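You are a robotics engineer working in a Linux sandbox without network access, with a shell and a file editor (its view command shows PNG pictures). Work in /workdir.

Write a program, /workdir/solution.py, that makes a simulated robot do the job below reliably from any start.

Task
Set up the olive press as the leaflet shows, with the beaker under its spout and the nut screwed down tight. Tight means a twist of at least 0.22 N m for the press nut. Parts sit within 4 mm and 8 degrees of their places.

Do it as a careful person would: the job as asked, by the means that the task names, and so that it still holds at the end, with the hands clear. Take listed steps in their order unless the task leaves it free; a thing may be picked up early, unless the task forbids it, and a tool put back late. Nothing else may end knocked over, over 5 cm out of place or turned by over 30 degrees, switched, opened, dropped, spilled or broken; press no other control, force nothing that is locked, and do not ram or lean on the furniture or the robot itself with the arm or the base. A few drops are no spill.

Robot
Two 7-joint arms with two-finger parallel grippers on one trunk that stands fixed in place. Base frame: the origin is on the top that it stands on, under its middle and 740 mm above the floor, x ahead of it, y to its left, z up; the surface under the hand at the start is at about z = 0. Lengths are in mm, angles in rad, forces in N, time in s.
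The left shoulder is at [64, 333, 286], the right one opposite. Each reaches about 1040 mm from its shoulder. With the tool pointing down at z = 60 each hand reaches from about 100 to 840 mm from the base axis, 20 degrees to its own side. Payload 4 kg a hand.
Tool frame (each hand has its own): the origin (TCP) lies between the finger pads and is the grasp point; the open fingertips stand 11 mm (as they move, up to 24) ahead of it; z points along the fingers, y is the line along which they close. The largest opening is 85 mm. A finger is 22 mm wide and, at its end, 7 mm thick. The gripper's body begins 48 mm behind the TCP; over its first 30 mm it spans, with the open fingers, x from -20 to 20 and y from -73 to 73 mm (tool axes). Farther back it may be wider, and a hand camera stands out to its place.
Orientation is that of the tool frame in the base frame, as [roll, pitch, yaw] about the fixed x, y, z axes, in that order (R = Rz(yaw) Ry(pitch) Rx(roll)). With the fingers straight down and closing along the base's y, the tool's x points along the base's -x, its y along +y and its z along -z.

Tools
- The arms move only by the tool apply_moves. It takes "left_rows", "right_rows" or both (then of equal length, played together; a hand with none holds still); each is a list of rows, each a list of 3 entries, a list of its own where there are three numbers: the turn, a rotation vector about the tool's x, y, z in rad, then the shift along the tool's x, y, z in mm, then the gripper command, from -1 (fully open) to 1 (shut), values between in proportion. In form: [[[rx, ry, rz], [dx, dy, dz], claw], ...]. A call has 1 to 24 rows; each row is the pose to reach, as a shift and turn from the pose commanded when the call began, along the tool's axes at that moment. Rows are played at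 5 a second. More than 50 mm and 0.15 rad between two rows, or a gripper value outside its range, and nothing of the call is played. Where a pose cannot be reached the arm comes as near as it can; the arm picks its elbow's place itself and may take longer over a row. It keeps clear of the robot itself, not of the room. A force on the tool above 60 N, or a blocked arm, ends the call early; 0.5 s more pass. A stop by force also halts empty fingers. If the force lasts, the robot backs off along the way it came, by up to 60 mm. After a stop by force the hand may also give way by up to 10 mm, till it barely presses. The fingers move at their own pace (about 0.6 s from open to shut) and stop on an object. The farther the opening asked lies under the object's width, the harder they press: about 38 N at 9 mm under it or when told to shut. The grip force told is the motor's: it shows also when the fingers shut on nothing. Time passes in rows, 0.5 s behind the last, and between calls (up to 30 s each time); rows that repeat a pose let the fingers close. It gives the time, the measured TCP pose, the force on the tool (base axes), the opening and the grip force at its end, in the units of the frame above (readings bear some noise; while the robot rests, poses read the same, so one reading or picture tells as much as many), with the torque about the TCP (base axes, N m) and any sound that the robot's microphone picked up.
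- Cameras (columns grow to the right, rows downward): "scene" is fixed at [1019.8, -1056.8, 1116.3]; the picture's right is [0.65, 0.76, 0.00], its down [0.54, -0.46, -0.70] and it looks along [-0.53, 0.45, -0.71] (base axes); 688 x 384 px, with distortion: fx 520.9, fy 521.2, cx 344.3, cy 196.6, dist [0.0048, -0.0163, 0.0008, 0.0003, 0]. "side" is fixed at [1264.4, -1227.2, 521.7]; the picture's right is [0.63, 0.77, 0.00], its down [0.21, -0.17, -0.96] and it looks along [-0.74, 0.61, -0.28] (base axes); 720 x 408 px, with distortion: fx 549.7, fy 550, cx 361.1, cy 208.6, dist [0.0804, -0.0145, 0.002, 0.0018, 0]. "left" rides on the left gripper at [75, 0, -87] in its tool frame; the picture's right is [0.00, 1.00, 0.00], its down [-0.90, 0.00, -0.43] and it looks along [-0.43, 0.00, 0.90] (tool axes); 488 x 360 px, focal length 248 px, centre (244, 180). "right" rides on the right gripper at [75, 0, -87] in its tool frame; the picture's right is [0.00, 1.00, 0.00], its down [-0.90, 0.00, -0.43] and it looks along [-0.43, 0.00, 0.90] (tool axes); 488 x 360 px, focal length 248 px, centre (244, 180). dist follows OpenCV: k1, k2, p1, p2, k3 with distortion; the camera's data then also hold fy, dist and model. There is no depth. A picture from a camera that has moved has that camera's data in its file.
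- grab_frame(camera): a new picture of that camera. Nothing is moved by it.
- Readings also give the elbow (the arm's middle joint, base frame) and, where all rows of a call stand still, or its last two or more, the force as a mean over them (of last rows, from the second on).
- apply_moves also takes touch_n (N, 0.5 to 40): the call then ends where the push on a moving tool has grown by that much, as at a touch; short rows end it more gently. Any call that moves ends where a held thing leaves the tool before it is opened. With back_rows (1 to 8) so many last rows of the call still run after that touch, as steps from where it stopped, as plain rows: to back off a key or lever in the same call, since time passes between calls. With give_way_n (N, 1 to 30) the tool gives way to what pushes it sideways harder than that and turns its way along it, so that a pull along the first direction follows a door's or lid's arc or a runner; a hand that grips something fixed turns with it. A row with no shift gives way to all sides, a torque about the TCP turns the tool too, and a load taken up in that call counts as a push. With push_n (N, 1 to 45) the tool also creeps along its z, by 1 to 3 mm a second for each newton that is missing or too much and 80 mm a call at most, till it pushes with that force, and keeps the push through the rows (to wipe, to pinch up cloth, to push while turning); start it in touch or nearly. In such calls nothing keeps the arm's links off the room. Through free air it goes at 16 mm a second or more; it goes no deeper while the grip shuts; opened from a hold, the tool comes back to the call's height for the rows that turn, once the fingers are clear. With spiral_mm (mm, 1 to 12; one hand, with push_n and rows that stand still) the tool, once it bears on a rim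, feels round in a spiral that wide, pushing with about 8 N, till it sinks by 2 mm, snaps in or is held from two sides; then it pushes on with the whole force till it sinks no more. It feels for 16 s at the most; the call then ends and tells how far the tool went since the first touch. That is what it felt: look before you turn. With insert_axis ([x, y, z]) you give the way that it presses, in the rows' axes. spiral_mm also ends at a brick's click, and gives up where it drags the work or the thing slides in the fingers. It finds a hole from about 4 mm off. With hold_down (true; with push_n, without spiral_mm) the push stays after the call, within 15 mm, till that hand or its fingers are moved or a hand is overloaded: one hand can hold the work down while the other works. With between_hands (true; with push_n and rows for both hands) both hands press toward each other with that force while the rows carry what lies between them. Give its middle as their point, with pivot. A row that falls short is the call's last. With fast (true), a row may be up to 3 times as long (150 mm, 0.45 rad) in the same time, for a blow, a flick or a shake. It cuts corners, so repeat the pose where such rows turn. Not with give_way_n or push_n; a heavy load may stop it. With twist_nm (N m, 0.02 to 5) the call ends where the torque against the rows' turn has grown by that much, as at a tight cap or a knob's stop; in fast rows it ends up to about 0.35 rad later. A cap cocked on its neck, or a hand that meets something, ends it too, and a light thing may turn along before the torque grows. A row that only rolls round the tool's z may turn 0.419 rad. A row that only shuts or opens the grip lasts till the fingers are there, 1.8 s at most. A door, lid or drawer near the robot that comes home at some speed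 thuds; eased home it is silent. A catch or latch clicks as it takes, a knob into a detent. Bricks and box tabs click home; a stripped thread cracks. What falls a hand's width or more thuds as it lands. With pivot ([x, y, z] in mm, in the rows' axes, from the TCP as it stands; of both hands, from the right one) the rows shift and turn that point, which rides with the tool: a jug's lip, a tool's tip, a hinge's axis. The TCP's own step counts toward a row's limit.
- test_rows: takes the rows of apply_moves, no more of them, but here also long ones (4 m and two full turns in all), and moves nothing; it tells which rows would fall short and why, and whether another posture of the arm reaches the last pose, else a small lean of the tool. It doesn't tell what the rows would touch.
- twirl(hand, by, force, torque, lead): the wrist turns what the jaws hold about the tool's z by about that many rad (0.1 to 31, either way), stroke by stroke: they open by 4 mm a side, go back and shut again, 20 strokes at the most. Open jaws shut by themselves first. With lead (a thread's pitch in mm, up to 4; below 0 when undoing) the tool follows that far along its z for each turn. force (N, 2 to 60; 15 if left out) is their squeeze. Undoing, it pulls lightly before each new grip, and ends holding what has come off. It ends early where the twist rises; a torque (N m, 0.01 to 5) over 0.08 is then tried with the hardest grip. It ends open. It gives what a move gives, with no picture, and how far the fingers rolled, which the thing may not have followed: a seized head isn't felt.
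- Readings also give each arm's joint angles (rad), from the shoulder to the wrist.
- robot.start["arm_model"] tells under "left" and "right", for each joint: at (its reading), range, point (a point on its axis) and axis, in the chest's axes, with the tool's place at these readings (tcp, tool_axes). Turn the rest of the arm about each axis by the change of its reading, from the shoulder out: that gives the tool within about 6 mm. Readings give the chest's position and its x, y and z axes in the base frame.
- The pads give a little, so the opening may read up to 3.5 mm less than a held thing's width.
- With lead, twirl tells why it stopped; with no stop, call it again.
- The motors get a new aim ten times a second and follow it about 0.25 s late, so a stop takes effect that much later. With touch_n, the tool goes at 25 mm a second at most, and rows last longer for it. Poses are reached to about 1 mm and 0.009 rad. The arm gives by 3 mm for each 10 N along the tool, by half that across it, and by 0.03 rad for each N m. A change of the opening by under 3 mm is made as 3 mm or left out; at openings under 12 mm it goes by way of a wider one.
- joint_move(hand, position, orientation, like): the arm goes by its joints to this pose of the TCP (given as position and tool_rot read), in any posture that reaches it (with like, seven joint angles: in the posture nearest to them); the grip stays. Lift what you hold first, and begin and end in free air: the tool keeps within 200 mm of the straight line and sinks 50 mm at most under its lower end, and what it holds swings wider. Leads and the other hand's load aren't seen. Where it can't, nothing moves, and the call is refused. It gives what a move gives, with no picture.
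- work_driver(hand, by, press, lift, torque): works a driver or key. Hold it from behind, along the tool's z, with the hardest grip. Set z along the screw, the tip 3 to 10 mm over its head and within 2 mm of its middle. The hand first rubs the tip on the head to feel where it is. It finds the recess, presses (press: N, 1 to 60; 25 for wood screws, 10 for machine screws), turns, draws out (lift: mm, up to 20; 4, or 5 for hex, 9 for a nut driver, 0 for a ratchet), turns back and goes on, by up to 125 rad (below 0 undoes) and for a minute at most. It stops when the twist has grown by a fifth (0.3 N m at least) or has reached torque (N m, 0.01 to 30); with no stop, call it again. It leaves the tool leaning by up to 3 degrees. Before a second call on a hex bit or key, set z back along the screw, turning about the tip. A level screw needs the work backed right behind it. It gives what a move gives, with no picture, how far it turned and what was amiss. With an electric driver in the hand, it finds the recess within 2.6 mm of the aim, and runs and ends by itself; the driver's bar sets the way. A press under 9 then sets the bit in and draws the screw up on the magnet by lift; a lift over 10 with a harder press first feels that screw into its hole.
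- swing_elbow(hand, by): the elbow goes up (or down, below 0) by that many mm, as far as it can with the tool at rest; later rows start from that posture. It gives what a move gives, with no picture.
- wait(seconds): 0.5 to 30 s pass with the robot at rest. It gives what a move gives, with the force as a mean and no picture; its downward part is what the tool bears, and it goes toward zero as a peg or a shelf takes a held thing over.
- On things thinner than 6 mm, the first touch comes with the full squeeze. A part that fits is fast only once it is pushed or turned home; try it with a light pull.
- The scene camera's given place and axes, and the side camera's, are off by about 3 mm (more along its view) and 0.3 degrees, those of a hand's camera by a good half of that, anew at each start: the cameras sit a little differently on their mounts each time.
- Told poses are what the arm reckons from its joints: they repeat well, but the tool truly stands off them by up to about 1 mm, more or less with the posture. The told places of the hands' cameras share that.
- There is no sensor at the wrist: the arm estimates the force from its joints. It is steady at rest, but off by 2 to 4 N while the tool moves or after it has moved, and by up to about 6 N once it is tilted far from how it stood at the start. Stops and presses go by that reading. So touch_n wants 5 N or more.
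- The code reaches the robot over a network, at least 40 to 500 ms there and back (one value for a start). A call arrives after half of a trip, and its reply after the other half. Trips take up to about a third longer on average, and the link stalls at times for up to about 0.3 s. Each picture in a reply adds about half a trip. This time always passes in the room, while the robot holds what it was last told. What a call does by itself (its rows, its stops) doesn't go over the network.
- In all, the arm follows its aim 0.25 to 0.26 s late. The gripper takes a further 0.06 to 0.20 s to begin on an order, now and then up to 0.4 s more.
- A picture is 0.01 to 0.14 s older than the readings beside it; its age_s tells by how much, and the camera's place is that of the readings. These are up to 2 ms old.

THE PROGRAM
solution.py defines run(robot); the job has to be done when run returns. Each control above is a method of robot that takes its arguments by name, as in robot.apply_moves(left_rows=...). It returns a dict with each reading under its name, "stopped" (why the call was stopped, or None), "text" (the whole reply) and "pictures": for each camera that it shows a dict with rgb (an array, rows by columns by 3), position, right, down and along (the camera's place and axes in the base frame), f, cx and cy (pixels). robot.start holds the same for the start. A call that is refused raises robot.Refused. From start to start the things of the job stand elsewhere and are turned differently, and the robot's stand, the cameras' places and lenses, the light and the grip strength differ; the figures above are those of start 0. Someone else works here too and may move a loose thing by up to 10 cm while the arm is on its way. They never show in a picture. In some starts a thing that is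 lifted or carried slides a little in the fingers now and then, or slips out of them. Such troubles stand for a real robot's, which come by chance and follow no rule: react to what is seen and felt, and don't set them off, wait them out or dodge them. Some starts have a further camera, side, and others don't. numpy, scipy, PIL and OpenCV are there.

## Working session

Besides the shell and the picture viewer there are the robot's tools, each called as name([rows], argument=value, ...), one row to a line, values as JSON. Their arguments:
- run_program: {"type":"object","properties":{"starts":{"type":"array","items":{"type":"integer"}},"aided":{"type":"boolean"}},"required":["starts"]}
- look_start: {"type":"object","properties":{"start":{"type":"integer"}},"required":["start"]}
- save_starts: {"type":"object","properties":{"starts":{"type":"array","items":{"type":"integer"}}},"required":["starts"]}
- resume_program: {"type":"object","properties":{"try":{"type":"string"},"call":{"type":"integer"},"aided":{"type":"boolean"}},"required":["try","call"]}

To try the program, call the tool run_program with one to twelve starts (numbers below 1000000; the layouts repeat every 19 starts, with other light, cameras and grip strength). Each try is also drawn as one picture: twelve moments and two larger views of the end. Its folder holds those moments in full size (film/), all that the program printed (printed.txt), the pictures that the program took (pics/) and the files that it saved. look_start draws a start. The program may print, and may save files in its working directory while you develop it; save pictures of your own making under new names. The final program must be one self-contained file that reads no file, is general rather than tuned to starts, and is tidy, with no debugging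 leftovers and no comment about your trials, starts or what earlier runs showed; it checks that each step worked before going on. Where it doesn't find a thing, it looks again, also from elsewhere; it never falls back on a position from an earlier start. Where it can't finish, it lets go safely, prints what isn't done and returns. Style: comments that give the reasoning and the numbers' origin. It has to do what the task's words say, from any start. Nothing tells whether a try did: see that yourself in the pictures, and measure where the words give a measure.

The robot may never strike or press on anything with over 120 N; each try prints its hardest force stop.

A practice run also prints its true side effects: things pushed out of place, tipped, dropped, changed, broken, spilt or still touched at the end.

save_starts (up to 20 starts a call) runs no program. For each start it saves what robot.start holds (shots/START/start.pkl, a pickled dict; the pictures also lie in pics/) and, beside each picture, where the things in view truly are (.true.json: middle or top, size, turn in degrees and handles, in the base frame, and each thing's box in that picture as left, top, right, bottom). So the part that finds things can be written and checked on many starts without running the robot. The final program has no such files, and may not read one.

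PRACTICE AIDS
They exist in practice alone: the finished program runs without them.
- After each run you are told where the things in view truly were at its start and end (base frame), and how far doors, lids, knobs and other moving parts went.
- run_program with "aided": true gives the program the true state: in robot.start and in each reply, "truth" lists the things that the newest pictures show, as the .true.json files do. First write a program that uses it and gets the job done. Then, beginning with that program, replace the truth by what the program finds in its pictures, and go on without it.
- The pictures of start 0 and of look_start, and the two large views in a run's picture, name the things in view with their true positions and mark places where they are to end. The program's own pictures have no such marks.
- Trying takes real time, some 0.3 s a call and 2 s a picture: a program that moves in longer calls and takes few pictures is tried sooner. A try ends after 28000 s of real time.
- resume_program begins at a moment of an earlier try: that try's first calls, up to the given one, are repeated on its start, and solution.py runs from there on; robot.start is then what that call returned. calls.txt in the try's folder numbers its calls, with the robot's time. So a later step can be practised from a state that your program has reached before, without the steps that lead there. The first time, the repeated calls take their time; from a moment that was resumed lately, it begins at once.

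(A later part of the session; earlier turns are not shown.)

```bash
cd /workdir; wc -l src/*.py; cat src/a_geom.py src/b_vision.py
```

```text
  316 src/a_geom.py
  292 src/b_vision.py
  181 src/c_arm.py
  172 src/d_scene.py
  142 src/e_grasp.py
  521 src/f_job.py
 1624 total
"""Sets up the olive press as its leaflet shows.

The parts are found with the hand cameras: a plan view of each is matched against the picture, and
its edges are then fitted in 3D. Every part is looked at again before it is picked, measured in the
fingers before it is set down, and measured once more where it lies. Grasps, and the arm that makes
them, are chosen by the room that the hand has at both ends of the carry.

Lengths are in mm, forces in N, angles in degrees unless they come from or go to the robot.
A pose is a 4 x 4 matrix in the base frame.
"""
import itertools
from collections import Counter
from contextlib import suppress
from dataclasses import dataclass
from functools import cache, cached_property

import cv2
import numpy as np
from numpy.linalg import inv, norm
from scipy.spatial import KDTree
from scipy.spatial.distance import cdist
from scipy.spatial.transform import Rotation


# ------------------------------------------------------------------------------------------ poses

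def shift(x=0.0, y=0.0, z=0.0):
    pose = np.eye(4)
    pose[:3, 3] = x, y, z
    return pose


def screw(motion):
    """The pose for a shift (mm) and a rotation vector (rad), given as six numbers."""
    pose = shift(*motion[:3])
    pose[:3, :3] = Rotation.from_rotvec(motion[3:]).as_matrix()
    return pose


def unscrew(pose):
    return np.r_[pose[:3, 3], Rotation.from_matrix(pose[:3, :3]).as_rotvec()]


def turn(axis, degrees):
    return screw(np.r_[0, 0, 0, np.eye(3)['xyz'.index(axis)] * np.radians(degrees)])


def moved(pose, points):
    return points @ pose[:3, :3].T + pose[:3, 3]


def wrap(degrees):
    return (degrees + 180) % 360 - 180


def bearing(vector):
    return np.degrees(np.arctan2(vector[1], vector[0]))


def apart(a, b):
    """Distance and angle between two poses."""
    motion = unscrew(inv(a) @ b)
    return norm(motion[:3]), np.degrees(norm(motion[3:]))


def tilt(pose):
    return np.degrees(np.arccos(np.clip(pose[2, 2], -1, 1)))


def pointing_down(heading, lean=0.0):
    """The tool with its camera side toward heading. A lean above 0 raises the camera side."""
    return turn('z', heading) @ turn('x', 180) @ turn('y', lean)


FROM_ABOVE = turn('x', 180) @ shift(z=-1e4)     # into the frame of an eye far above


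# ----------------------------------------------------------------------------------------- shapes

def prism(corners, bottom, top, pose=np.eye(4), hub=None):
    """Corners run anticlockwise and are all in sight of hub. Returns points and triangles."""
    corners = np.array(corners, float)
    hub = corners.mean(0) if hub is None else hub
    n = len(corners)
    points = np.vstack([np.c_[corners, np.full(n, bottom)], np.c_[corners, np.full(n, top)],
                        [[*hub, bottom], [*hub, top]]])
    i = np.arange(n)
    j, low = (i + 1) % n, np.full(n, 2 * n)
    faces = [(i, j, j + n), (i, j + n, i + n), (j, i, low), (i + n, j + n, low + 1)]
    return moved(pose, points), np.vstack([np.column_stack(face) for face in faces])


def box(x0, x1, y0, y1, z0, z1, pose=np.eye(4)):
    return prism([(x0, y0), (x1, y0), (x1, y1), (x0, y1)], z0, z1, pose)


def lathe(profile, sides=48, pose=np.eye(4)):
    """Turns an anticlockwise profile of (radius, z) about z. Returns points and triangles."""
    radius, z = np.array(profile, float).T
    radius = np.maximum(radius, 1e-3) * (1 + (np.pi / sides) ** 2 / 3)  # keeps the mean radius
    angle = np.arange(sides) * 2 * np.pi / sides
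    points = np.stack([np.outer(radius, np.cos(angle)), np.outer(radius, np.sin(angle)),
                       np.outer(z, np.ones(sides))], -1).reshape(-1, 3)
    ring, i = np.mgrid[:len(z), :sides].reshape(2, -1)
    a, b, j = ring * sides, (ring + 1) % len(z) * sides, (i + 1) % sides
    return moved(pose, points), np.vstack([np.c_[a + i, a + j, b + j], np.c_[a + i, b + j, b + i]])


def tube(inner, outer, bottom, top, sides=32, pose=np.eye(4)):
    return lathe([(inner, bottom), (outer, bottom), (outer, top), (inner, top)], sides, pose)


def merged(solids):
    starts = np.cumsum([0] + [len(points) for points, _ in solids])
    return (np.vstack([points for points, _ in solids]),
            np.vstack([faces + start for (_, faces), start in zip(solids, starts)]))


class Mesh:
    """Closed solids, with their edges for matching and points on their skin for keeping clear."""

    def __init__(self, solids):
        self.points, self.faces = merged(solids)
        self.middle = (self.points.min(0) + self.points.max(0)) / 2
        self.radius = norm(self.points - self.middle, axis=1).max()
        a, b, c = self.points[self.faces].transpose(1, 0, 2)
        cross = np.cross(b - a, c - a)
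        self.areas = norm(cross, axis=1) / 2
        self.normals = cross / (2 * self.areas[:, None] + 1e-12)
        # Each edge of a closed solid belongs to two triangles, which sorting puts side by side.
        ends = np.sort(self.faces[:, [0, 1, 1, 2, 2, 0]].reshape(-1, 2), axis=1)
        order = np.lexsort(ends.T)
        self.edges, self.sides = ends[order[::2]], order.reshape(-1, 2) // 3
        self.sharp = np.einsum('ij,ij->i', *self.normals[self.sides.T]) < 0.75  # bends by over 40

    @cached_property
    def skin(self):
        """Things come closest at their edges, so those get a point every 1.5 mm, faces far fewer."""
        rim, _ = along(self.points[self.edges[self.sharp]], 1.5)
        random = np.random.default_rng(0)
        chosen = random.choice(len(self.faces), int(self.areas.sum() / 30), p=self.areas / self.areas.sum())
        mix = random.dirichlet([1, 1, 1], len(chosen))
        return np.vstack([rim, np.einsum('ij,ijk->ik', mix, self.points[self.faces[chosen]])])

    @cached_property
    def plan(self):
        """Points on the edges that show from straight above, and their directions."""
        points, directions = along(self.contour(FROM_ABOVE), 2.0)
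        shown = ~hidden(points, self.front(FROM_ABOVE)) & (abs(directions[:, 2]) < 0.9)
        return moved(inv(FROM_ABOVE), points[shown]), directions[shown] @ FROM_ABOVE[:3, :3]

    def foot(self, pose):
        """The height of its lowest point."""
        return moved(pose, self.points)[:, 2].min()

    def facing(self, pose):
        """Which triangles face an eye at the origin when the mesh stands at pose."""
        return np.einsum('ij,ij->i', self.normals, self.points[self.faces[:, 0]] - inv(pose)[:3, 3]) < 0

    def front(self, pose):
        return moved(pose, self.points)[self.faces[self.facing(pose)]]

    def contour(self, pose):
        """The lines of its silhouette and of the sharp edges that face that eye."""
        one, other = self.facing(pose)[self.sides.T]
        return moved(pose, self.points)[self.edges[(one != other) | one & self.sharp]]


def hidden(points, triangles):
    """Which points lie behind any of the triangles, for an eye at the origin that these face."""
    a, b, c = triangles.transpose(1, 0, 2)
    normal = np.cross(b - a, c - a)
    behind = points @ normal.T < np.einsum('ij,ij->i', normal, a) - 0.15 * norm(normal, axis=1)
    for start, end in ((a, b), (b, c), (c, a)):
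        behind &= points @ np.cross(start, end).T <= 0
    return behind.any(1)


def along(lines, spacing, lengths=None):
    """Evenly spaced points on lines (n x 2 x 3), and the direction of the line at each."""
    spans = lines[:, 1] - lines[:, 0]
    lengths = norm(spans, axis=1) if lengths is None else lengths
    ends = np.cumsum(lengths)
    marks = np.arange(spacing / 2, lengths.sum(), spacing)
    line = np.minimum(np.searchsorted(ends, marks), len(lines) - 1)
    points = lines[line, 1] - spans[line] * ((ends[line] - marks) / lengths[line])[:, None]
    return points, spans[line] / norm(spans[line], axis=1, keepdims=True)


# The sizes below were measured in close pictures of the parts. Each part has its origin on its
# underside: halves on the axis of the whole, with their body toward +x, others in their middle.

TABLE = (-40.0, 530.0, -1000.0, 350.0)    # x and y of the table's top, as far as parts are sought
BOARD_TOP, TRAY_FLOOR, SPINDLE_TOP = 15.3, 75.4, 216.5
BEAKER_RING = 128.4         # from the spindle to the middle of the ring under the spout
STAVE = 19.4                # degrees from one stave of the basket to the next
LUG = (12.0, 82.5, 68.0)    # the mouth of a basket half's lug
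STAPLE_DEPTH = 26.0         # how far a staple's legs go into the lugs, or into the sockets of its rest


def press_solids():
    """The origin is on the table under the spindle, with x toward the spout."""
    tray = [(0, 70), (92, 70), (92, 83), (89, 83), (89, TRAY_FLOOR), (0, TRAY_FLOOR)]
    spindle = [(0, TRAY_FLOOR), (6.8, TRAY_FLOOR), (6.8, 211), (5.1, SPINDLE_TOP), (0, SPINDLE_TOP)]
    return ([box(-100, 185, -105, 105, 0, BOARD_TOP), lathe(tray, 64), lathe(spindle, 16),
             tube(29, 33, BOARD_TOP, BOARD_TOP + 0.1, pose=shift(BEAKER_RING)),
             box(91, 113.5, -10.5, 10.5, 68, 77)]
            + [box(74.5, 80.5, -6, 6, TRAY_FLOOR, 82, turn('z', a)) for a in (0, 55, 125, 180, 235, 305)]
            + [box(-2, 2, y - 5, y + 5, TRAY_FLOOR, 82) for y in (-68, 68)])


def mat_solids():
    """A ring of 21 to 57 mm radius and 23 mm height, its edges rounded by 3 mm."""
    corners = [(54, 3, -90), (54, 20, 0), (24, 20, 90), (24, 3, 180)]
    return [lathe([(r + 3 * np.cos(a), z + 3 * np.sin(a)) for r, z, start in corners
                   for a in np.radians(start + np.arange(0, 91, 30))], 36)]


def basket_solids():
    staves = [box(64, 71.5, -9.7, 9.7, 0, 80, turn('z', STAVE * i)) for i in range(-4, 5)]
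    return staves + [tube(4.8, 7.2, 40, LUG[2], 16, shift(LUG[0], y)) for y in (-LUG[1], LUG[1])]


def staple_solids():
    """Its head measures 34 x 8 x 18, but the rounded edges show a little inside that."""
    leg = [(0, 0), (0.8, 0), (2, 2.5), (2, 28.3), (0, 28.3)]
    return [lathe(leg, 12, shift(x)) for x in (-LUG[0], LUG[0])] + [box(-16.7, 16.7, -3.7, 3.7, 28.3, 45.7)]


def rest_solids():
    return [box(-26, 26, -50, 50, 0, 11)] + [tube(4.5, 8.8, 11, 40, 16, shift(x, y))
                                             for x in (-12, 12) for y in (-28, 28)]


def plate_solids():
    rim = [(61 * np.cos(a), 61 * np.sin(a)) for a in np.radians(np.linspace(-88.4, 88.4, 25))]
    notch = [(1.7, 9.4), (7, 9.4), (10, 4), (10, -4), (7, -9.4), (1.7, -9.4)]
    return [prism(rim + notch, 0, 12, hub=(14, 0)), box(25, 49, -3.6, 3.6, 12, 32)]


def nut_solids():
    ball = [(8 * np.cos(a), 58.5 + 8 * np.sin(a)) for a in np.radians(np.linspace(-55, 90, 7))]
    return [tube(7.4, 17, 0, 22)] + [lathe([(0, 16), (4.5, 16)] + ball, 12, shift(z=13) @ turn('y', a))
                                     for a in (-90, 90)]


SHEET = turn('z', 90) @ turn('x', 60)   # the leaflet leans back by 30 degrees; x is across, y up it


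def leaflet_solids():
    """The origin is the middle of its foot. Its twelve frames and its plan count as edges too."""
    frames = [(103 * i, 103 * i + 103, 90 * j + 7, 90 * j + 97) for i in range(-2, 2) for j in range(3)]
    return ([box(-214, 214, 0, 312, -2, 0, SHEET), box(128, 179, 14, 83, 0.1, 0.2, SHEET)]
            + [box(*frame, 0, 0.1, SHEET) for frame in frames])


def hand_boxes(opening):
    """The hand as boxes (x0, x1, y0, y1, z0, z1) in the tool frame, for the side y > 0."""
    # The fingers swing on links of 57.5 mm, so their tips go from 11 to 24 mm ahead as they shut.
    tip = tip_ahead(opening)
    face = opening / 2
    return np.array([
        (-11, 11, face, face + 7.5, tip - 40, tip),                 # pad
        (-7.5, 7.5, face, face + 13, tip - 40, tip - 8),            # rib behind the pad
        (-19.5, 19.5, face, face + 15, -48, tip - 39),              # knuckle
        (-13.5, 13.5, face, face + 32, -48, tip - 40),              # outer link, in three steps
        (-13.5, 13.5, 0, min(face + 48, 73), -64, -48),
        (-13.5, 13.5, 0, 64 + opening / 9, -100, -64),
        (-20, 20, 0, max(face + 15, 42), -78, -48),                 # palm
        (-32, 32, 0, 42, -105, -78),
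        (-46, 46, 0, 46, -340, -105),                               # wrist
        (-56, -33, 0, 17, -122, -84),                               # plug
        (30, 98, 0, 16, -130, -84),                                 # camera on its bracket
        (35, 83, 0, 46, -170, -140)])                               # the wrist's own camera


def tip_ahead(opening):
    return np.sqrt(57.5 ** 2 - (opening / 2 - 5.65) ** 2) - 33


def hand_solids(boxes):
    return [box(x0, x1, *sorted((side * y0, side * y1)), z0, z1)
            for x0, x1, y0, y1, z0, z1 in boxes for side in (-1, 1)]


@dataclass(eq=False)
class Kind:
    name: str
    mesh: Mesh
    period: float   # it looks the same again after this turn; 0 if it is round
    colour: object  # a hue in degrees as Picture.likeness reckons it, 'dark' or 'grey'
    spots: list     # points on top of it that show this colour
    doubles: tuple = ()     # turns after which most of its edges match again
    rolls: tuple = (0,)     # turns about its x that leave it as it was


def around(radius, z):
    return [(radius, 0, z), (0, radius, z), (-radius, 0, z), (0, -radius, z)]


PRESS = Kind('press', Mesh(press_solids()), 360, 8, around(45, TRAY_FLOOR))
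LEAFLET = Kind('leaflet', Mesh(leaflet_solids()), 360, 42,
               moved(SHEET, np.array([(137, 26, 0), (170, 26, 0), (45, 26, 0), (84, 41, 0)])))
REST = Kind('staple rest', Mesh(rest_solids()), 180, 45, [(21, 0, 11), (-21, 0, 11), (0, 45, 11), (0, -45, 11)])
BEAKER = Kind('beaker', Mesh([lathe([(0, 0), (23, 0), (26, 3), (28, 46), (25, 46), (24, 4), (0, 4)])]),
              0, 'grey', around(26.5, 46))
MAT = Kind('mat', Mesh(mat_solids()), 0, 71, around(39, 23), rolls=(0, 180))
BASKET = Kind('basket half', Mesh(basket_solids()), 360, 52, [(68, 0, 80), (36, 57, 80), (36, -57, 80)], (-STAVE, STAVE))
STAPLE = Kind('staple', Mesh(staple_solids()), 180, 'grey', [(0, 0, 46), (10, 0, 46), (-10, 0, 46)])
PLATE = Kind('half plate', Mesh(plate_solids()), 360, 42, [(16, 0, 12), (15, 42, 12), (15, -42, 12)])
BLOCK = Kind('block', Mesh([box(-42, 42, -12, 12, 0, 24)]), 180, 60, [(0, 0, 24), (34, 0, 24), (-34, 0, 24)],
             rolls=(0, 90, 180, 270))
DISC = Kind('thrust disc', Mesh([lathe([(8, 0), (38, 0), (38, 6), (16, 6), (16, 18), (8, 18)])]),
            0, 8, around(29, 6))
NUT = Kind('nut', Mesh(nut_solids()), 180, 'dark', [(0, 12, 22), (0, -12, 22), (58, 0, 19), (-58, 0, 19)])

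# --------------------------------------------------------------------------------------- pictures

# Where a hand camera is meant to sit in the tool frame: it looks 25.5 degrees toward the fingers.
MOUNT = shift(75, 0, -87) @ turn('y', -25.5) @ turn('z', 90)
# How far it may sit off that: across and along its view (mm), then about these axes (rad).
MOUNT_SPREAD = np.array([1, 1, 2.5, 0.002, 0.002, 0.002])
< truncated lines 331-359 >
...project(screens)
            near = (corners.max(1) > pixels[shown].min(0)) & (corners.min(1) < pixels[shown].max(0))
            shown[shown] = ~hidden(points[shown], screens[near.all(1)])
        return shown

    def mask(self, triangles):
        """The pixels that the triangles cover (camera's frame)."""
        mask = np.zeros(self.size[::-1], np.uint8)
        for corners in self.project(triangles[(triangles[..., 2] > 5).all(1)]):
            cv2.fillConvexPoly(mask, corners.round().astype(np.int32), 1)
        return mask

    def outline(self, mesh, pose, screens):
        """Points on those edges of mesh that should show, and their directions (camera's frame)."""
        lines = mesh.contour(pose)
        lines = lines[(lines[..., 2] > 20).all(1)]
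        lengths = norm(np.diff(self.project(lines), axis=1)[:, 0], axis=1)
        points, directions = along(lines, max(2.5, lengths.sum() / 1500), lengths)
        shown = self.shows(points, np.vstack([mesh.front(pose), self.hand, *screens]))
        return points[shown], directions[shown]

    def normals(self, points, directions):
        way = self.project(points + 0.01 * directions) - self.project(points)
        return way[:, ::-1] * [1, -1] / (norm(way, axis=1, keepdims=True) + 1e-12)

    def contrast(self, pixels, normals, offsets):
        """The change of colour across an edge, at half-pixel offsets along each normal."""
        offsets = np.r_[offsets[0] - 0.5, offsets, offsets[-1] + 0.5]
        colours = 0
        for aside in (-1, 0, 1):
            where = (pixels + aside * normals[:, ::-1] * [-1, 1])[:, None] + normals[:, None] * offsets[:, None]
            colours += cv2.remap(self.image, where.astype(np.float32), None, cv2.INTER_CUBIC,
                                 borderMode=cv2.BORDER_REPLICATE) / 3
        return norm(colours[:, 2:] - colours[:, :-2], axis=2)

    def likeness(self, colour):
        """For each pixel, from 0 to 1, how well it has that colour."""
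        hue, chroma, brightness = self.colours
        if colour == 'dark':
            return np.interp(brightness, [0.5, 0.8], [1, 0])
        if colour == 'grey':
            warmth = chroma * np.cos(np.radians(hue - 45))      # beside a tan table, grey looks blue
            return np.interp(warmth, [0.05, 0.1], [1, 0]) * np.interp(brightness, [0.25, 0.4], [0, 1])
        # Glare takes away chroma, and it moves a red far more than a brown or a yellow.
        slack = 25 if colour < 20 else 9
        return np.interp(abs(hue - colour), [slack, slack + 12], [1, 0]) * np.interp(chroma, [0.03, 0.06], [0, 1])

    @cached_property
    def colours(self):
        """Hue, chroma and brightness, with the grey of the table taken for white."""
        rgb = cv2.GaussianBlur(self.rgb.astype(np.float32), (0, 0), 0.8) + 1
        greyish = (rgb.max(2) > 50) & (rgb.min(2) > 0.7 * rgb.max(2))
        rgb /= np.median(rgb[greyish], axis=0) if greyish.any() else 128
        warm, yellow = (-np.diff(rgb, axis=2) / rgb.sum(2, keepdims=True)).transpose(2, 0, 1)
        return np.degrees(np.arctan2(yellow, warm)), np.hypot(warm, yellow), rgb.max(2)

    @cached_property
    def edges(self):
        """For each pixel, how surely an edge runs through it, and its bearing if it is a level one."""
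        dx, dy = (cv2.Sobel(self.image, cv2.CV_32F, *order) / 8 for order in ((1, 0), (0, 1)))
        xx, xy, yy = (dx * dx).sum(2), (dx * dy).sum(2), (dy * dy).sum(2)
        strength = np.sqrt(xx + yy)
        sure = strength / (strength + 6) * (strength > 0.7 * cv2.dilate(strength, np.ones((3, 3))))
        # The edge and the eye span a plane, which holds just one level direction.
        angle = np.arctan2(2 * xy, xx - yy) / 2
        u, v = (np.mgrid[:self.size[1], :self.size[0]][::-1] - self.middle[:, None, None]) / self.focus
        plane = np.dstack([np.cos(angle), np.sin(angle), -u * np.cos(angle) - v * np.sin(angle)])
        return sure, bearing((plane @ self.eye[:3, :3].T).transpose(2, 0, 1)) + 90

    def ridges(self, mm, wanted=1):
        """For each bearing, how surely one of the wanted edges lies within mm of a pixel."""
        sure, level = self.edges[0] * wanted, self.edges[1]
        radius = max(1, round(mm * self.focus / self.eye[2, 3]))
        disc = cv2.getStructuringElement(cv2.MORPH_ELLIPSE, (2 * radius + 1,) * 2)
        return np.array([cv2.GaussianBlur(cv2.dilate(sure * (abs(wrap(2 * (level - b))) < 40), disc), (0, 0), 0.35 * mm)
                         for b in np.arange(DIRECTIONS) * 180 / DIRECTIONS])

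    def pixels(self, places, offsets):
        """Rows and columns of each place plus each offset. Those outside the picture fall on its rim."""
        places, offsets = moved(inv(self.eye), places).T, (offsets @ self.eye[:3, :3]).T
        x, y, z = places.astype(np.float32)[:, :, None] + offsets.astype(np.float32)[:, None]
        scale = self.focus / np.maximum(z, 1)
        return tuple(np.clip((side * scale + float(middle + 0.5)).astype(np.int32), 0, size - 1)
                     for side, middle, size in zip((y, x), self.middle[::-1], self.size[::-1]))

    def guesses(self, kind, count):
        """The likeliest poses of kind standing on the table, found on a grid of 3 mm."""
        anchor = np.array(kind.spots[0], float)
        points, directions = kind.mesh.plan
        near = np.flatnonzero(norm((points - anchor)[:, :2], axis=1) < 150)
        near = near[np.linspace(0, len(near) - 1, 60).astype(int)]
        points, bearings = points[near] - anchor, bearing(directions[near].T)
        paint = np.pad(self.likeness(kind.colour)[1:-1, 1:-1], 1)
        grid = np.mgrid[TABLE[0]:TABLE[1]:3, TABLE[2]:TABLE[3]:3, :1].reshape(3, -1).T + [0, 0, anchor[2]]
        grid = grid[paint[self.pixels(grid, np.zeros((1, 3)))][:, 0] > 0.3]
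        found, ridges = [], self.ridges(2)
        for yaw in np.arange(0, max(kind.period, 1), min(4, 300 / norm(points, axis=1).max())):    # steps of 5 mm at most
            spin = turn('z', yaw)
            hues = paint[self.pixels(grid, moved(spin, kind.spots - anchor))].mean(1)
            places, hues = grid[hues > 0.45], hues[hues > 0.45]
            bins = np.round((bearings + yaw) * DIRECTIONS / 180).astype(int) % DIRECTIONS
            # A fifth of the points weeds out most places before all of them are tried.
            for some, keep in ((slice(0, None, 5), 300), (slice(None), 20 if kind.period else 300)):
                rows, columns = self.pixels(places, moved(spin, points[some]))
                scores = ridges[bins[some], rows, columns].mean(1) * (1 + hues)
                best = np.argsort(-scores)[:keep]
                places, hues = places[best], hues[best]
            found += [(score, place, yaw) for score, place in zip(scores[best], places - moved(spin, anchor))]
        found.sort(key=lambda entry: -entry[0])
        poses = []
        for score, place, yaw in found:
            if len(poses) == count or score < 0.5:
                break
            if all(norm(place - pose[:3, 3]) > 20 for pose in poses):
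                poses.append(shift(*place) @ turn('z', yaw))
        return poses


def cube(steps):
    return np.mgrid[-steps:steps + 1, -steps:steps + 1, -steps:steps + 1].reshape(3, -1).T


def tumble(mesh, spot, views):
    """The best scores and poses for mesh lying any way up near spot. Each view is (picture, wanted edges).

    Random attitudes are each tried on a grid of places, and the best breed more on ever finer grids.
    """
    random, mm = np.random.default_rng(0), mesh.radius / 8

    def best(attitude, places):
        lines = moved(inv(FROM_ABOVE), mesh.contour(FROM_ABOVE @ attitude @ shift(*-mesh.middle)))
        lengths = norm((lines[:, 1] - lines[:, 0])[:, :2], axis=1)
        points, directions = along(lines, lengths.sum() / 36, lengths)
        places[:, 2] = np.maximum(places[:, 2], -lines[..., 2].min())       # it cannot lie in the table
        for some, keep in ((slice(0, None, 4), 40), (slice(None), 1)):
            scores = 0
            for (picture, _), ridge in zip(views, ridges):
                bearings = bearing(np.cross(spot - picture.eye[:3, 3], directions[some]).T) + 90
                bins = np.round(bearings * DIRECTIONS / 180).astype(int) % DIRECTIONS
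                scores += ridge[(bins, *picture.pixels(places, points[some]))].mean(1) / len(views)
            places = places[np.argsort(-scores)[:keep]]
        return scores.max() * lengths.sum() ** 0.3, attitude, places[0]     # a short outline is met by chance

    tries = [(screw(np.r_[0, 0, 0, way]), spot + mm * (1.2 * cube(4) + [0, 0, 2]))
             for way in Rotation.random(1200, random).as_rotvec()]
    for keep, offspring, degrees in (60, 10, 9), (25, 16, 5), (8, 20, 2.5), (5, 0, 0):
        ridges, kept = [picture.ridges(max(mm, 1.5), wanted) for picture, wanted in views], []
        for entry in sorted(itertools.starmap(best, tries), key=lambda entry: -entry[0]):
            if len(kept) < keep and all(apart(entry[1], other[1])[1] > 18 for other in kept):
                kept.append(entry)
        mm *= 0.6
        tries = [(screw(np.r_[0, 0, 0, random.normal(0, np.radians(degrees), 3) * (i > 0)]) @ attitude, place + mm * cube(2))
                 for _, attitude, place in kept for i in range(offspring)]
    return [(score, shift(*place) @ attitude @ shift(*-mesh.middle)) for score, attitude, place in kept]


def fit(views, spread):
    """Finds the change of some numbers that lays model edges on the edges in pictures.

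    Each view is (picture, place, marks): place(change) is a pose in the camera's frame, and
    marks(pose) gives the edge points and directions to look for. spread tells how far each number
    may be off. Returns the change, and the share of points that met an edge.
    """
    random = np.random.default_rng(0)
    change, spread = np.zeros(len(spread)), np.array(spread, float)
    for reach in (None, 2.5, 1.5, 1.5):
        seen = []
        for picture, place, marks in views:
            pose = place(change * spread)
            points, directions = marks(pose)
            pixels, normals = picture.project(points), picture.normals(points, directions)
            nudged = [moved(place((change + step) * spread) @ inv(pose), points) for step in 1e-3 * np.eye(len(spread))]
            seen.append((picture, pixels, normals, 1e3 * ((picture.project(np.array(nudged)) - pixels) * normals).sum(2).T))
        slopes = np.vstack([entry[3] for entry in seen])
        if len(slopes) < 12:
            return change * spread, 0.0
        span = reach or np.clip(np.ceil(2.5 * norm(slopes, axis=1).max()), 3, 60)
        offsets = np.arange(-span - 0.5, span + 0.6, 0.5)
        contrast = np.vstack([picture.contrast(pixels, normals, offsets) for picture, pixels, normals, _ in seen if len(pixels)])
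        before, here, after = contrast[:, :-2], contrast[:, 1:-1], contrast[:, 2:]
        peaks = here * ((here >= before) & (here > after) & (here > 4))     # 4 is above the grain
        offsets, each = offsets[1:-1], np.arange(len(slopes))
        if reach is None:
            # First a random search that narrows step by step, so as not to cling to a wrong edge.
            sure = (peaks / (peaks + 10)).astype(np.float32)
            for width in (1, 0.6, 0.35, 0.2, 0.1):
                blur = max(1.5, width * span / 4)
                tent = np.max([np.roll(sure, k, 1) * (1 - abs(k) / 2 / blur) for k in range(-int(2 * blur), int(2 * blur) + 1)], axis=0)
                tries = change + width * np.vstack([0 * change, random.normal(size=(1200, len(spread)))])
                cells = np.clip(2 * (tries @ slopes.T + span) + 0.5, 0, len(offsets) - 1).astype(int)
                change = tries[np.argmax(tent[each, cells].mean(1) - 0.004 * (tries ** 2).sum(1))]
            continue
        # Then least squares on the nearest edges, placed between pixels by a parabola.
        best = np.argmax(np.sqrt(peaks) * np.exp(-(offsets / reach) ** 2), axis=1)
        met = peaks[each, best] > 0
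        low, top, high = before[each, best], here[each, best], after[each, best]
        miss = offsets[best] + met * (low - high) / (4 * np.minimum(low - 2 * top + high, -1e-6))
        step = np.zeros(len(spread))
        for _ in range(3):
            # Neighbouring points err alike, so each counts as good to a pixel only.
            weighted = slopes.T * (met / (1 + ((miss - slopes @ step) / (0.3 * reach)) ** 2))
            step = np.linalg.solve(weighted @ slopes + np.eye(len(spread)), weighted @ miss - change)
        change = change + step
    return change * spread, np.mean(met & (abs(miss - slopes @ step) < 1))


def match(mesh, pose, pictures, spread, others=(), pivot=None):
    """Fits mesh near pose. spread counts along and about the axes of pivot, in mm and degrees.

    others are (mesh, pose) of things that may hide it. Returns the pose and the share met.
    """
    pivot = pose if pivot is None else pivot

    def place(change):
        return pivot @ screw(change) @ inv(pivot) @ pose

    def view(picture):
        eye = inv(picture.eye)
        screens = [other.front(eye @ where) for other, where in others]
        return picture, lambda change: eye @ place(change), lambda at: picture.outline(mesh, at, screens)

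    change, share = fit([view(picture) for picture in pictures], np.r_[spread[:3], np.radians(spread[3:])])
    return place(change), share


def track(mesh, pose, pictures, spreads, others, pivot=None):
    """Fits mesh with a narrow spread, then with a wide one, which counts only if it meets clearly more edges."""
    narrow, wide = spreads
    near = match(mesh, pose, pictures, narrow, others, pivot)
    far = near[0], 0
    for spread in wide, wide, wide, narrow:
        far = max(far, match(mesh, far[0], pictures, spread, others, pivot), key=lambda result: result[1])
    return far if far[1] > near[1] + 0.06 else near


def calibrate(pictures, press=None):
    """Where a camera truly sits on its hand, from its open fingers and from views of the press.

    Returns the mount, the pose of the press as this arm reckons it, and the share of edges met.
    """
    points, directions = along(np.vstack([FINGER_LINES, FINGER_LINES * [1, -1, 1]]), 1.0)

    def mount(change):
        return MOUNT @ screw(change[:6])

    def view(picture):
        return (picture, lambda change: inv(picture.tool @ mount(change)) @ press @ screw(change[6:]),
                lambda at: picture.outline(PRESS.mesh, at, []))

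    views = [(picture, lambda change: inv(mount(change)), lambda at: (moved(at, points), directions @ at[:3, :3].T))
             for picture in pictures]
    if press is None:
        change, share = fit(views, MOUNT_SPREAD)
        return mount(change), None, share
    change, share = fit(views + [view(picture) for picture in pictures], np.r_[MOUNT_SPREAD, 2, 2, 1, 0.002, 0.002, 0.02])
    return mount(change), press @ screw(change[6:]), share
```

```bash
cd /workdir; cat src/c_arm.py src/d_scene.py
```

```text
# ------------------------------------------------------------------------------------------- arms

WIDEST = 85.3
CAMERA = np.array([75.0, 0.0, -87.0])                   # in the tool frame
SIGHT = np.array([-0.174, 0.0, 0.985])                  # to the middle of what the fingers leave free
UPPER_ARM, FOREARM, HAND = 421.0, 314.0, 310.0          # between the joints of arm_model
LOWEST = 100.0      # an empty hand travels no lower: the tallest loose part stands 80 mm high
TOUCH = 9.0         # the force estimate wanders by up to 6 N while the arm moves


class Setback(Exception):
    """A step did not go as planned."""


def viewing(point, distance, attitude):
    """The tool pose with that attitude from which the camera has point in free sight."""
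    return shift(*(point - moved(attitude, CAMERA + distance * SIGHT))) @ attitude


def between(start, end, part):
    return start @ screw(unscrew(inv(start) @ end) * part)


class Arm:
    def __init__(self, robot, name):
        self.robot, self.name = robot, name
        model = robot.start['arm_model'][name]
        self.shoulder = np.add(robot.start['chest position'], [*model['point'][0][:2], 0])
        # The two arms are mirror images, so their last joints count in opposite senses.
        self.sense = -np.sign(np.dot(model['axis'][6], model['tool_axes'][2]))
        self.offset = np.eye(4)     # brings this arm's readings in line with the other's
        self.mount = MOUNT
        self.claw = -1.0
        self.read(robot.start)

    def read(self, reply):
        told = shift(*reply[self.name + '_position'])
        told[:3, :3] = Rotation.from_euler('xyz', reply[self.name + '_tool_rot']).as_matrix()
        self.pose = self.offset @ told
        self.opening = reply[self.name + '_gripper_width']
        self.force = np.array(reply[self.name + '_wrist_force'])
        self.joints = np.array(reply[self.name + '_joint angles'])
        self.stopped = reply.get('stopped')

    def frame(self, pose):
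        """With the elbow up: the span from shoulder to wrist, its direction, and that of the forearm."""
        reach = moved(pose, np.array([0, 0, -HAND])) - self.shoulder
        span, ahead = norm(reach), reach / norm(reach)
        up = np.array([0, 0, 1]) - ahead * ahead[2]
        cos = np.clip((span ** 2 + FOREARM ** 2 - UPPER_ARM ** 2) / (2 * span * FOREARM), -1, 1)
        return span, ahead, cos * ahead - np.sqrt(1 - cos ** 2) * up / norm(up)

    def posture(self, pose):
        """That span, the wrist's bend and its roll."""
        span, _, forearm = self.frame(pose)
        forearm = forearm @ pose[:3, :3]
        return span, np.degrees(np.arccos(np.clip(forearm[2], -1, 1))), bearing(forearm)

    def ease(self, pose):
        """How far the pose is from the joints' ends and from a straight wrist, in about degrees."""
        span, bend, roll = self.posture(pose)
        return min((span - 250) / 3, (722 - span) / 3, bend - 16, 114 - bend, 168 - abs(roll))

    def rows(self, poses):
        rows, last = [], np.zeros(3)
        for pose in poses:
            motion = unscrew(inv(self.pose) @ pose)
            short_way = motion[3:]
            long_way = short_way * (1 - 2 * np.pi / max(norm(short_way), 1e-9))
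            last = min(short_way, long_way, key=lambda way: norm(way - last))
            rows.append([last.tolist(), motion[:3].tolist(), self.claw])
        return {self.name + '_rows': rows}

    def can_follow(self, *legs):
        """Asks the robot, which also knows where it would meet itself. It takes 24 rows."""
        poses = [leg[i] for leg in legs
                 for i in np.unique(np.linspace(0, len(leg) - 1, 24 // len(legs)).round().astype(int))]
        try:
            return 'fall short' not in self.robot.test_rows(**self.rows(poses))['text']
        except self.robot.Refused:
            return False

    def move(self, poses, pace=45.0, **guard):
        """Goes through the poses at pace mm a row. Tells whether it got there without a stop."""
        steps = []
        for start, end in zip([self.pose] + poses, poses):
            distance, angle = apart(start, end)
            count = int(max(distance / pace, angle / min(8, pace / 4))) + 1
            steps += [between(start, end, (i + 1) / count) for i in range(count)]
        for first in range(0, len(steps), 24):
            self.read(self.robot.apply_moves(**self.rows(steps[first:first + 24]), **guard))
            if self.stopped or apart(self.pose, steps[:first + 24][-1])[0] > 15:
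                return False
        return True

    def go(self, poses, pace=45.0, **guard):
        """A move that has to arrive."""
        if not self.move(poses, pace, **guard) or apart(self.pose, poses[-1])[0] > 10:
            raise Setback(f'the {self.name} arm did not arrive ({self.stopped})')

    def travel(self, poses, pace=45.0):
        """A long move through free air.

        Left alone, the elbow would wander toward the wall behind, and an upright upper arm would
        spin until the first joint is at its end. Both show as a twist of the third joint.
        """
        for first in range(0, len(poses), 5):
            self.go(poses[first:first + 5], pace)
            if abs(self.joints[2]) > 0.5:
                self.untwist()

    def untwist(self):
        """Brings the elbow straight above the line from shoulder to wrist, with the tool in its place."""
        span, ahead, forearm = self.frame(self.pose)
        _, bend, roll = self.posture(self.pose)
        upper = span * ahead - FOREARM * forearm
        level = np.array([ahead[0], ahead[1], 0]) / norm(ahead[:2])
        hinge, wrist = np.cross([0, 0, 1], level), np.cross(forearm, self.pose[:3, 2])
        twist = bearing([hinge @ wrist, np.cross(hinge, wrist) @ forearm])
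        like = np.radians([self.sense * bearing(ahead), bearing([upper[2], upper @ level]), 0,
                           np.degrees(self.joints[3]), -self.sense * twist, bend, self.sense * np.clip(self.nearest(roll), -170, 170)])
        told = inv(self.offset) @ self.pose
        with suppress(self.robot.Refused):      # then the twist is what keeps the arm off the robot
            self.read(self.robot.joint_move(hand=self.name, position=told[:3, 3].tolist(), like=like.tolist(),
                                            orientation=Rotation.from_matrix(told[:3, :3]).as_euler('xyz').tolist()))

    def nearest(self, roll):
        """That roll of the wrist, give or take the full turn that brings it next to the present one."""
        told = self.sense * np.degrees(self.joints[6])
        return told + wrap(roll - told)

    def grip(self, opening):
        self.claw = float(np.clip(1 - 2 * opening / WIDEST, -1, 1))
        self.read(self.robot.apply_moves(**self.rows([self.pose])))

    def picture(self):
        self.read(self.robot.wait(seconds=0.5))     # the arm settles by up to 1.4 mm after a move
        shot = self.robot.grab_frame(camera=self.name)['pictures'][self.name]
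        return Picture(shot, self.pose, self.mount, self.opening)

    def route(self, start, end, body, obstacles, lowest):
        """Poses from start straight up, round the arm's own base and straight down to end.

        body holds points of the hand and its load in the tool frame. They keep above lowest and pass
        over the obstacles by 20 mm, but go no higher than needed.
        """
        a, b = start[:3, 3] - self.shoulder, end[:3, 3] - self.shoulder
        swing = wrap(bearing(b) - bearing(a))
        # The last joint cannot go all the way round: turn the way that keeps it within its range.
        roll = self.posture(start)[2]
        roll = self.nearest(roll) if start is self.pose else roll
        expected = swing + self.posture(end)[2] - roll
        spin = expected + wrap(bearing(end[:, 1]) - bearing(start[:, 1]) - expected)
        tip = unscrew(inv(turn('z', spin) @ start) @ end) * [0, 0, 0, 1, 1, 1]
        parts = np.linspace(0, 1, int(max(norm(b - a) / 40, abs(spin) / 8, np.degrees(norm(tip)) / 8)) + 2)
        tall = obstacles[obstacles[:, 2] > lowest - 20]

        def arc(bulge):
            poses, lifts = [], []
            for part in parts:
                radius = np.interp(part, [0, 1], [norm(a[:2]), norm(b[:2])]) + bulge * np.sin(np.pi * part)
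                pose = turn('z', spin * part) @ start @ screw(tip * part)
                pose[:3, 3] = self.shoulder + moved(turn('z', bearing(a) + swing * part),
                                                    np.array([radius, 0, a[2] + (b[2] - a[2]) * part]))
                points = moved(pose, body)
                under = np.where(cdist(points[:, :2], tall[:, :2]) < 25, tall[:, 2] + 20, 0)
                lifts.append(max(0, (under.max(1, initial=lowest) - points[:, 2]).max()))
                poses.append(pose)
            heights = np.array([pose[2, 3] for pose in poses]) + lifts
            # One rise and one descent, each a pose early, as the arm cuts corners.
            heights = np.minimum(np.maximum.accumulate(heights), np.maximum.accumulate(heights[::-1])[::-1])
            heights = np.max([heights, np.r_[heights[1:], 0], np.r_[0, heights[:-1]]], axis=0)
            return [shift(z=z - pose[2, 3]) @ pose for pose, z in zip(poses, heights)]

        # A leaning hand that turns near the base or at full stretch needs a wider or closer arc.
        arcs = [arc(0)]
        if min(map(self.ease, arcs[0][1:-1]), default=0) < 0:
            arcs += [arc(bulge) for bulge in (70, 140, -70, -140)]
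        return max(arcs, key=lambda poses: min(map(self.ease, poses[1:-1]), default=0)) + [end]


# ------------------------------------------------------------------------------------------ scene

# In the order in which they are sought: a large thing, once known, explains away what looks like
# a small one on it.
STOCK = {PRESS: 1, LEAFLET: 1, BASKET: 2, MAT: 2, REST: 1, STAPLE: 2, PLATE: 2, DISC: 1, BLOCK: 4, NUT: 1, BEAKER: 1}
# The arms' columns, and the trunk's pole with its clamp.
STAND = Mesh([tube(0, 48, 0, 330, 16, shift(62, y)) for y in (-331, 331)]
             + [tube(0, 62, 0, 130, 16), tube(0, 40, 130, 330, 16)])
SURE = 0.6          # of a part's edges so many are met where it truly lies, mostly about 0.9
PROVEN = 0.72       # where a part may just as well not be, clutter meets up to 0.7 of them


@dataclass(eq=False)
class Thing:
    kind: Kind
    pose: np.ndarray
    loose: bool = True      # it lies about on the table, where someone may move it

    @property
    def middle(self):
        return moved(self.pose, self.kind.mesh.middle)

    def sliding(self, mm, degrees):
        """The spread if it has kept its height and its tilt."""
        return mm, mm, 0.3, 0.1, 0.1, degrees if self.kind.period or tilt(self.pose) > 5 else 0.01


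class Scene:
    """What is known to be where."""

    def __init__(self):
        self.things = []
        self.dropped = set()    # the kinds of which one may lie any way up

    def all(self, kind):
        return [thing for thing in self.things if thing.kind is kind]

    def lose(self, thing):
        self.things.remove(thing)
        self.dropped.add(thing.kind)

    def lacks(self, kind):
        return len(self.all(kind)) < STOCK[kind]

    def others(self, thing=None):
        return [(STAND, np.eye(4))] + [(other.kind.mesh, other.pose) for other in self.things if other is not thing]

    def cloud(self, thing=None):
        """Points on everything but thing."""
        return np.vstack([moved(pose, mesh.skin) for mesh, pose in self.others(thing)])

    def shown(self, thing, points, picture):
        """Which of these points of thing are in the picture and behind nothing else."""
        eye = inv(picture.eye)
        screens = np.vstack([picture.hand] + [mesh.front(eye @ pose) for mesh, pose in self.others(thing)])
        return picture.shows(moved(eye @ thing.pose, points), screens)

    def showing(self, thing, pictures, least):
        """The pictures that should show at least that part of thing, and a loose one not at a flat angle."""
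        rays = [picture.eye[:3, 3] - thing.pose[:3, 3] for picture in pictures]
        return [picture for picture, ray in zip(pictures, rays) if (ray[2] > 0.65 * norm(ray) or not thing.loose)
                and self.shown(thing, thing.kind.mesh.plan[0], picture).mean() >= least]

    def sight(self, thing, pictures, spread, least=0.6, fitter=match):
        """Fits thing. Returns its pose and the share of its edges met, which is None if no picture shows it."""
        pictures = self.showing(thing, pictures, least)
        if not pictures:
            return thing.pose, None
        starts = [thing.pose] + [thing.pose @ turn('z', angle) for angle in thing.kind.doubles if thing.loose]
        pivot = shift(*thing.pose[:3, 3])
        return max((fitter(thing.kind.mesh, start, pictures, spread, self.others(thing), pivot) for start in starts),
                   key=lambda result: result[1])

    def coloured(self, thing, pictures):
        """Whether it has its colour wherever that shows."""
        spots = np.array(thing.kind.spots, float)
        hues = np.concatenate([picture.likeness(thing.kind.colour)[picture.pixels(moved(thing.pose, spots), np.zeros((1, 3)))]
                               [self.shown(thing, spots + [0, 0, 0.5], picture), 0] for picture in pictures])
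        return len(hues) == 0 or hues.mean() > 0.5

    def covered(self, thing):
        """Whether something else is known to stand in its place."""
        foot = moved(thing.pose, np.array(thing.kind.spots) * [1, 1, 0] + [0, 0, 4])
        return hidden(moved(FROM_ABOVE, foot), np.vstack([mesh.front(FROM_ABOVE @ pose) for mesh, pose in self.others(thing)])).any()

    def guesses(self, kind, pictures):
        """Things of that kind as they may stand, each with the pictures in which to check that."""
        if kind is STAPLE:      # too small to be found alone, but they stand in the sockets of their rest
            return [(Thing(kind, rest.pose @ shift(0, y, 40 - STAPLE_DEPTH)), pictures) for rest in self.all(REST) for y in (-28, 28)]
        return [(Thing(kind, pose, loose=kind not in (PRESS, LEAFLET)), [picture])
                for picture in pictures for pose in picture.guesses(kind, STOCK[kind] + 2)]

    def discover(self, kind, pictures):
        """Adds the things of that kind that stand upright on the table."""
        least, found = 0.35 if kind is LEAFLET else 0.6, []
        for thing, first in self.guesses(kind, pictures):
            if self.covered(thing) or any(share > 0.8 and apart(thing.pose, other.pose)[0] < 4 for share, other in found):
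                continue
            thing.pose, share = self.sight(thing, first, thing.sliding(2, 3), least)
            if share and share > 0.45 and self.coloured(thing, first):
                thing.pose, share = self.sight(thing, pictures, thing.sliding(1, 1), least)
                found.append((share or 0, thing))
        for share, thing in sorted(found, key=lambda entry: -entry[0]):
            # A dropped part may lean a little on something, and one picture would not tell.
            sure = share > 0.8 and len(self.showing(thing, pictures, least)) > 1 if kind in self.dropped else share > SURE
            if sure and self.lacks(kind) and not self.covered(thing) and self.coloured(thing, pictures):
                self.things.append(thing)

    def review(self, pictures):
        """Follows the loose things, forgets those that are gone and seeks all that are lacking."""
        for thing in [thing for thing in self.things if thing.loose]:
            pose, share = self.sight(thing, pictures, thing.sliding(1.5, 2))
            if share is not None:
                thing.pose = pose
                if share < SURE - 0.1:
                    self.things.remove(thing)
        for kind in STOCK:
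            if self.lacks(kind):
                self.discover(kind, pictures)

    # ------------------------------------------------- parts that lie any way up, and on anything

    def unexplained(self, kind, picture):
        """Which pixels hold a clear edge that no known thing accounts for. The leaflet could account for any."""
        eye = inv(picture.eye)
        faces = [thing.kind.mesh.front(eye @ thing.pose) for thing in self.all(LEAFLET) + self.all(kind)]
        known = picture.mask(np.vstack([picture.hand, STAND.front(eye), *faces]))
        for thing in self.things:
            columns, rows = picture.project(picture.outline(thing.kind.mesh, eye @ thing.pose, [])[0]).round().astype(int).T
            known[rows, columns] = 1
        return (picture.edges[0] > 0.45) & (cv2.dilate(known, np.ones((5, 5))) == 0)

    def suspects(self, kind, pictures):
        """The likeliest places of such a part: the best matches where unexplained edges of its colour crowd."""
        radius = kind.mesh.radius
        views = [(picture, self.unexplained(kind, picture)) for picture in pictures]
        grid = np.mgrid[TABLE[0]:TABLE[1]:7, TABLE[2]:TABLE[3]:7, 6:SPINDLE_TOP:7].reshape(3, -1).T
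        borne = KDTree(self.cloud()[::8]).query(grid, distance_upper_bound=radius / 2)[0] < radius
        grid = grid[borne | (grid[:, 2] < 0.75 * radius)]
        crowds, seen = [], []
        for picture, wanted in views:
            edges = wanted * picture.edges[0] * cv2.dilate(picture.likeness(kind.colour), np.ones((5, 5)))
            crowd = cv2.GaussianBlur(edges, (0, 0), radius * picture.focus / picture.eye[2, 3] / 3)
            pixels = picture.pixels(grid, np.zeros((1, 3)))
            seen.append(np.pad(1 - picture.mask(picture.hand)[1:-1, 1:-1], 1)[pixels][:, 0])
            crowds.append(np.sqrt(crowd)[pixels][:, 0] * seen[-1])
        scores, found = np.sum(crowds, axis=0) / (np.sum(seen, axis=0) + 0.5), []
        for _ in range(8 if kind.colour == 'grey' else 3):      # every glint is grey
            best = np.argmax(scores)
            showing = [view for view, shown in zip(views, seen) if shown[best]]
            found += tumble(kind.mesh, grid[best], showing)[:1] if showing else []
            scores[norm((grid - grid[best])[:, :2], axis=1) < radius] = 0
        return [moved(pose, kind.mesh.middle) for _, pose in sorted(found, key=lambda entry: -entry[0])]

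    def identify(self, kind, spot, pictures):
        """Adds the part if close pictures show it near spot, and tells whether they do."""
        mesh, found = kind.mesh, []
        for score, pose in tumble(mesh, spot, [(picture, self.unexplained(kind, picture)) for picture in pictures]):
            centred = [shift(*mesh.middle) @ turn('x', roll) @ shift(*-mesh.middle) for roll in kind.rolls]
            thing = Thing(kind, min((pose @ roll for roll in centred), key=tilt))
            showing = self.showing(thing, pictures, 0.4)
            if len(showing) > 1:
                thing.pose, share = track(mesh, thing.pose, showing, [(1, 1, 1, 2, 2, 2), (2, 2, 3, 5, 5, 5)],
                                          self.others(), shift(*thing.middle))
                if share > PROVEN and mesh.foot(thing.pose) > -5:
                    found.append((share * np.sqrt(score), thing))
        if found:
            _, thing = max(found, key=lambda entry: entry[0])
            thing.pose = shift(z=max(0, -mesh.foot(thing.pose))) @ thing.pose
            self.things.append(thing)
        return bool(found)
```

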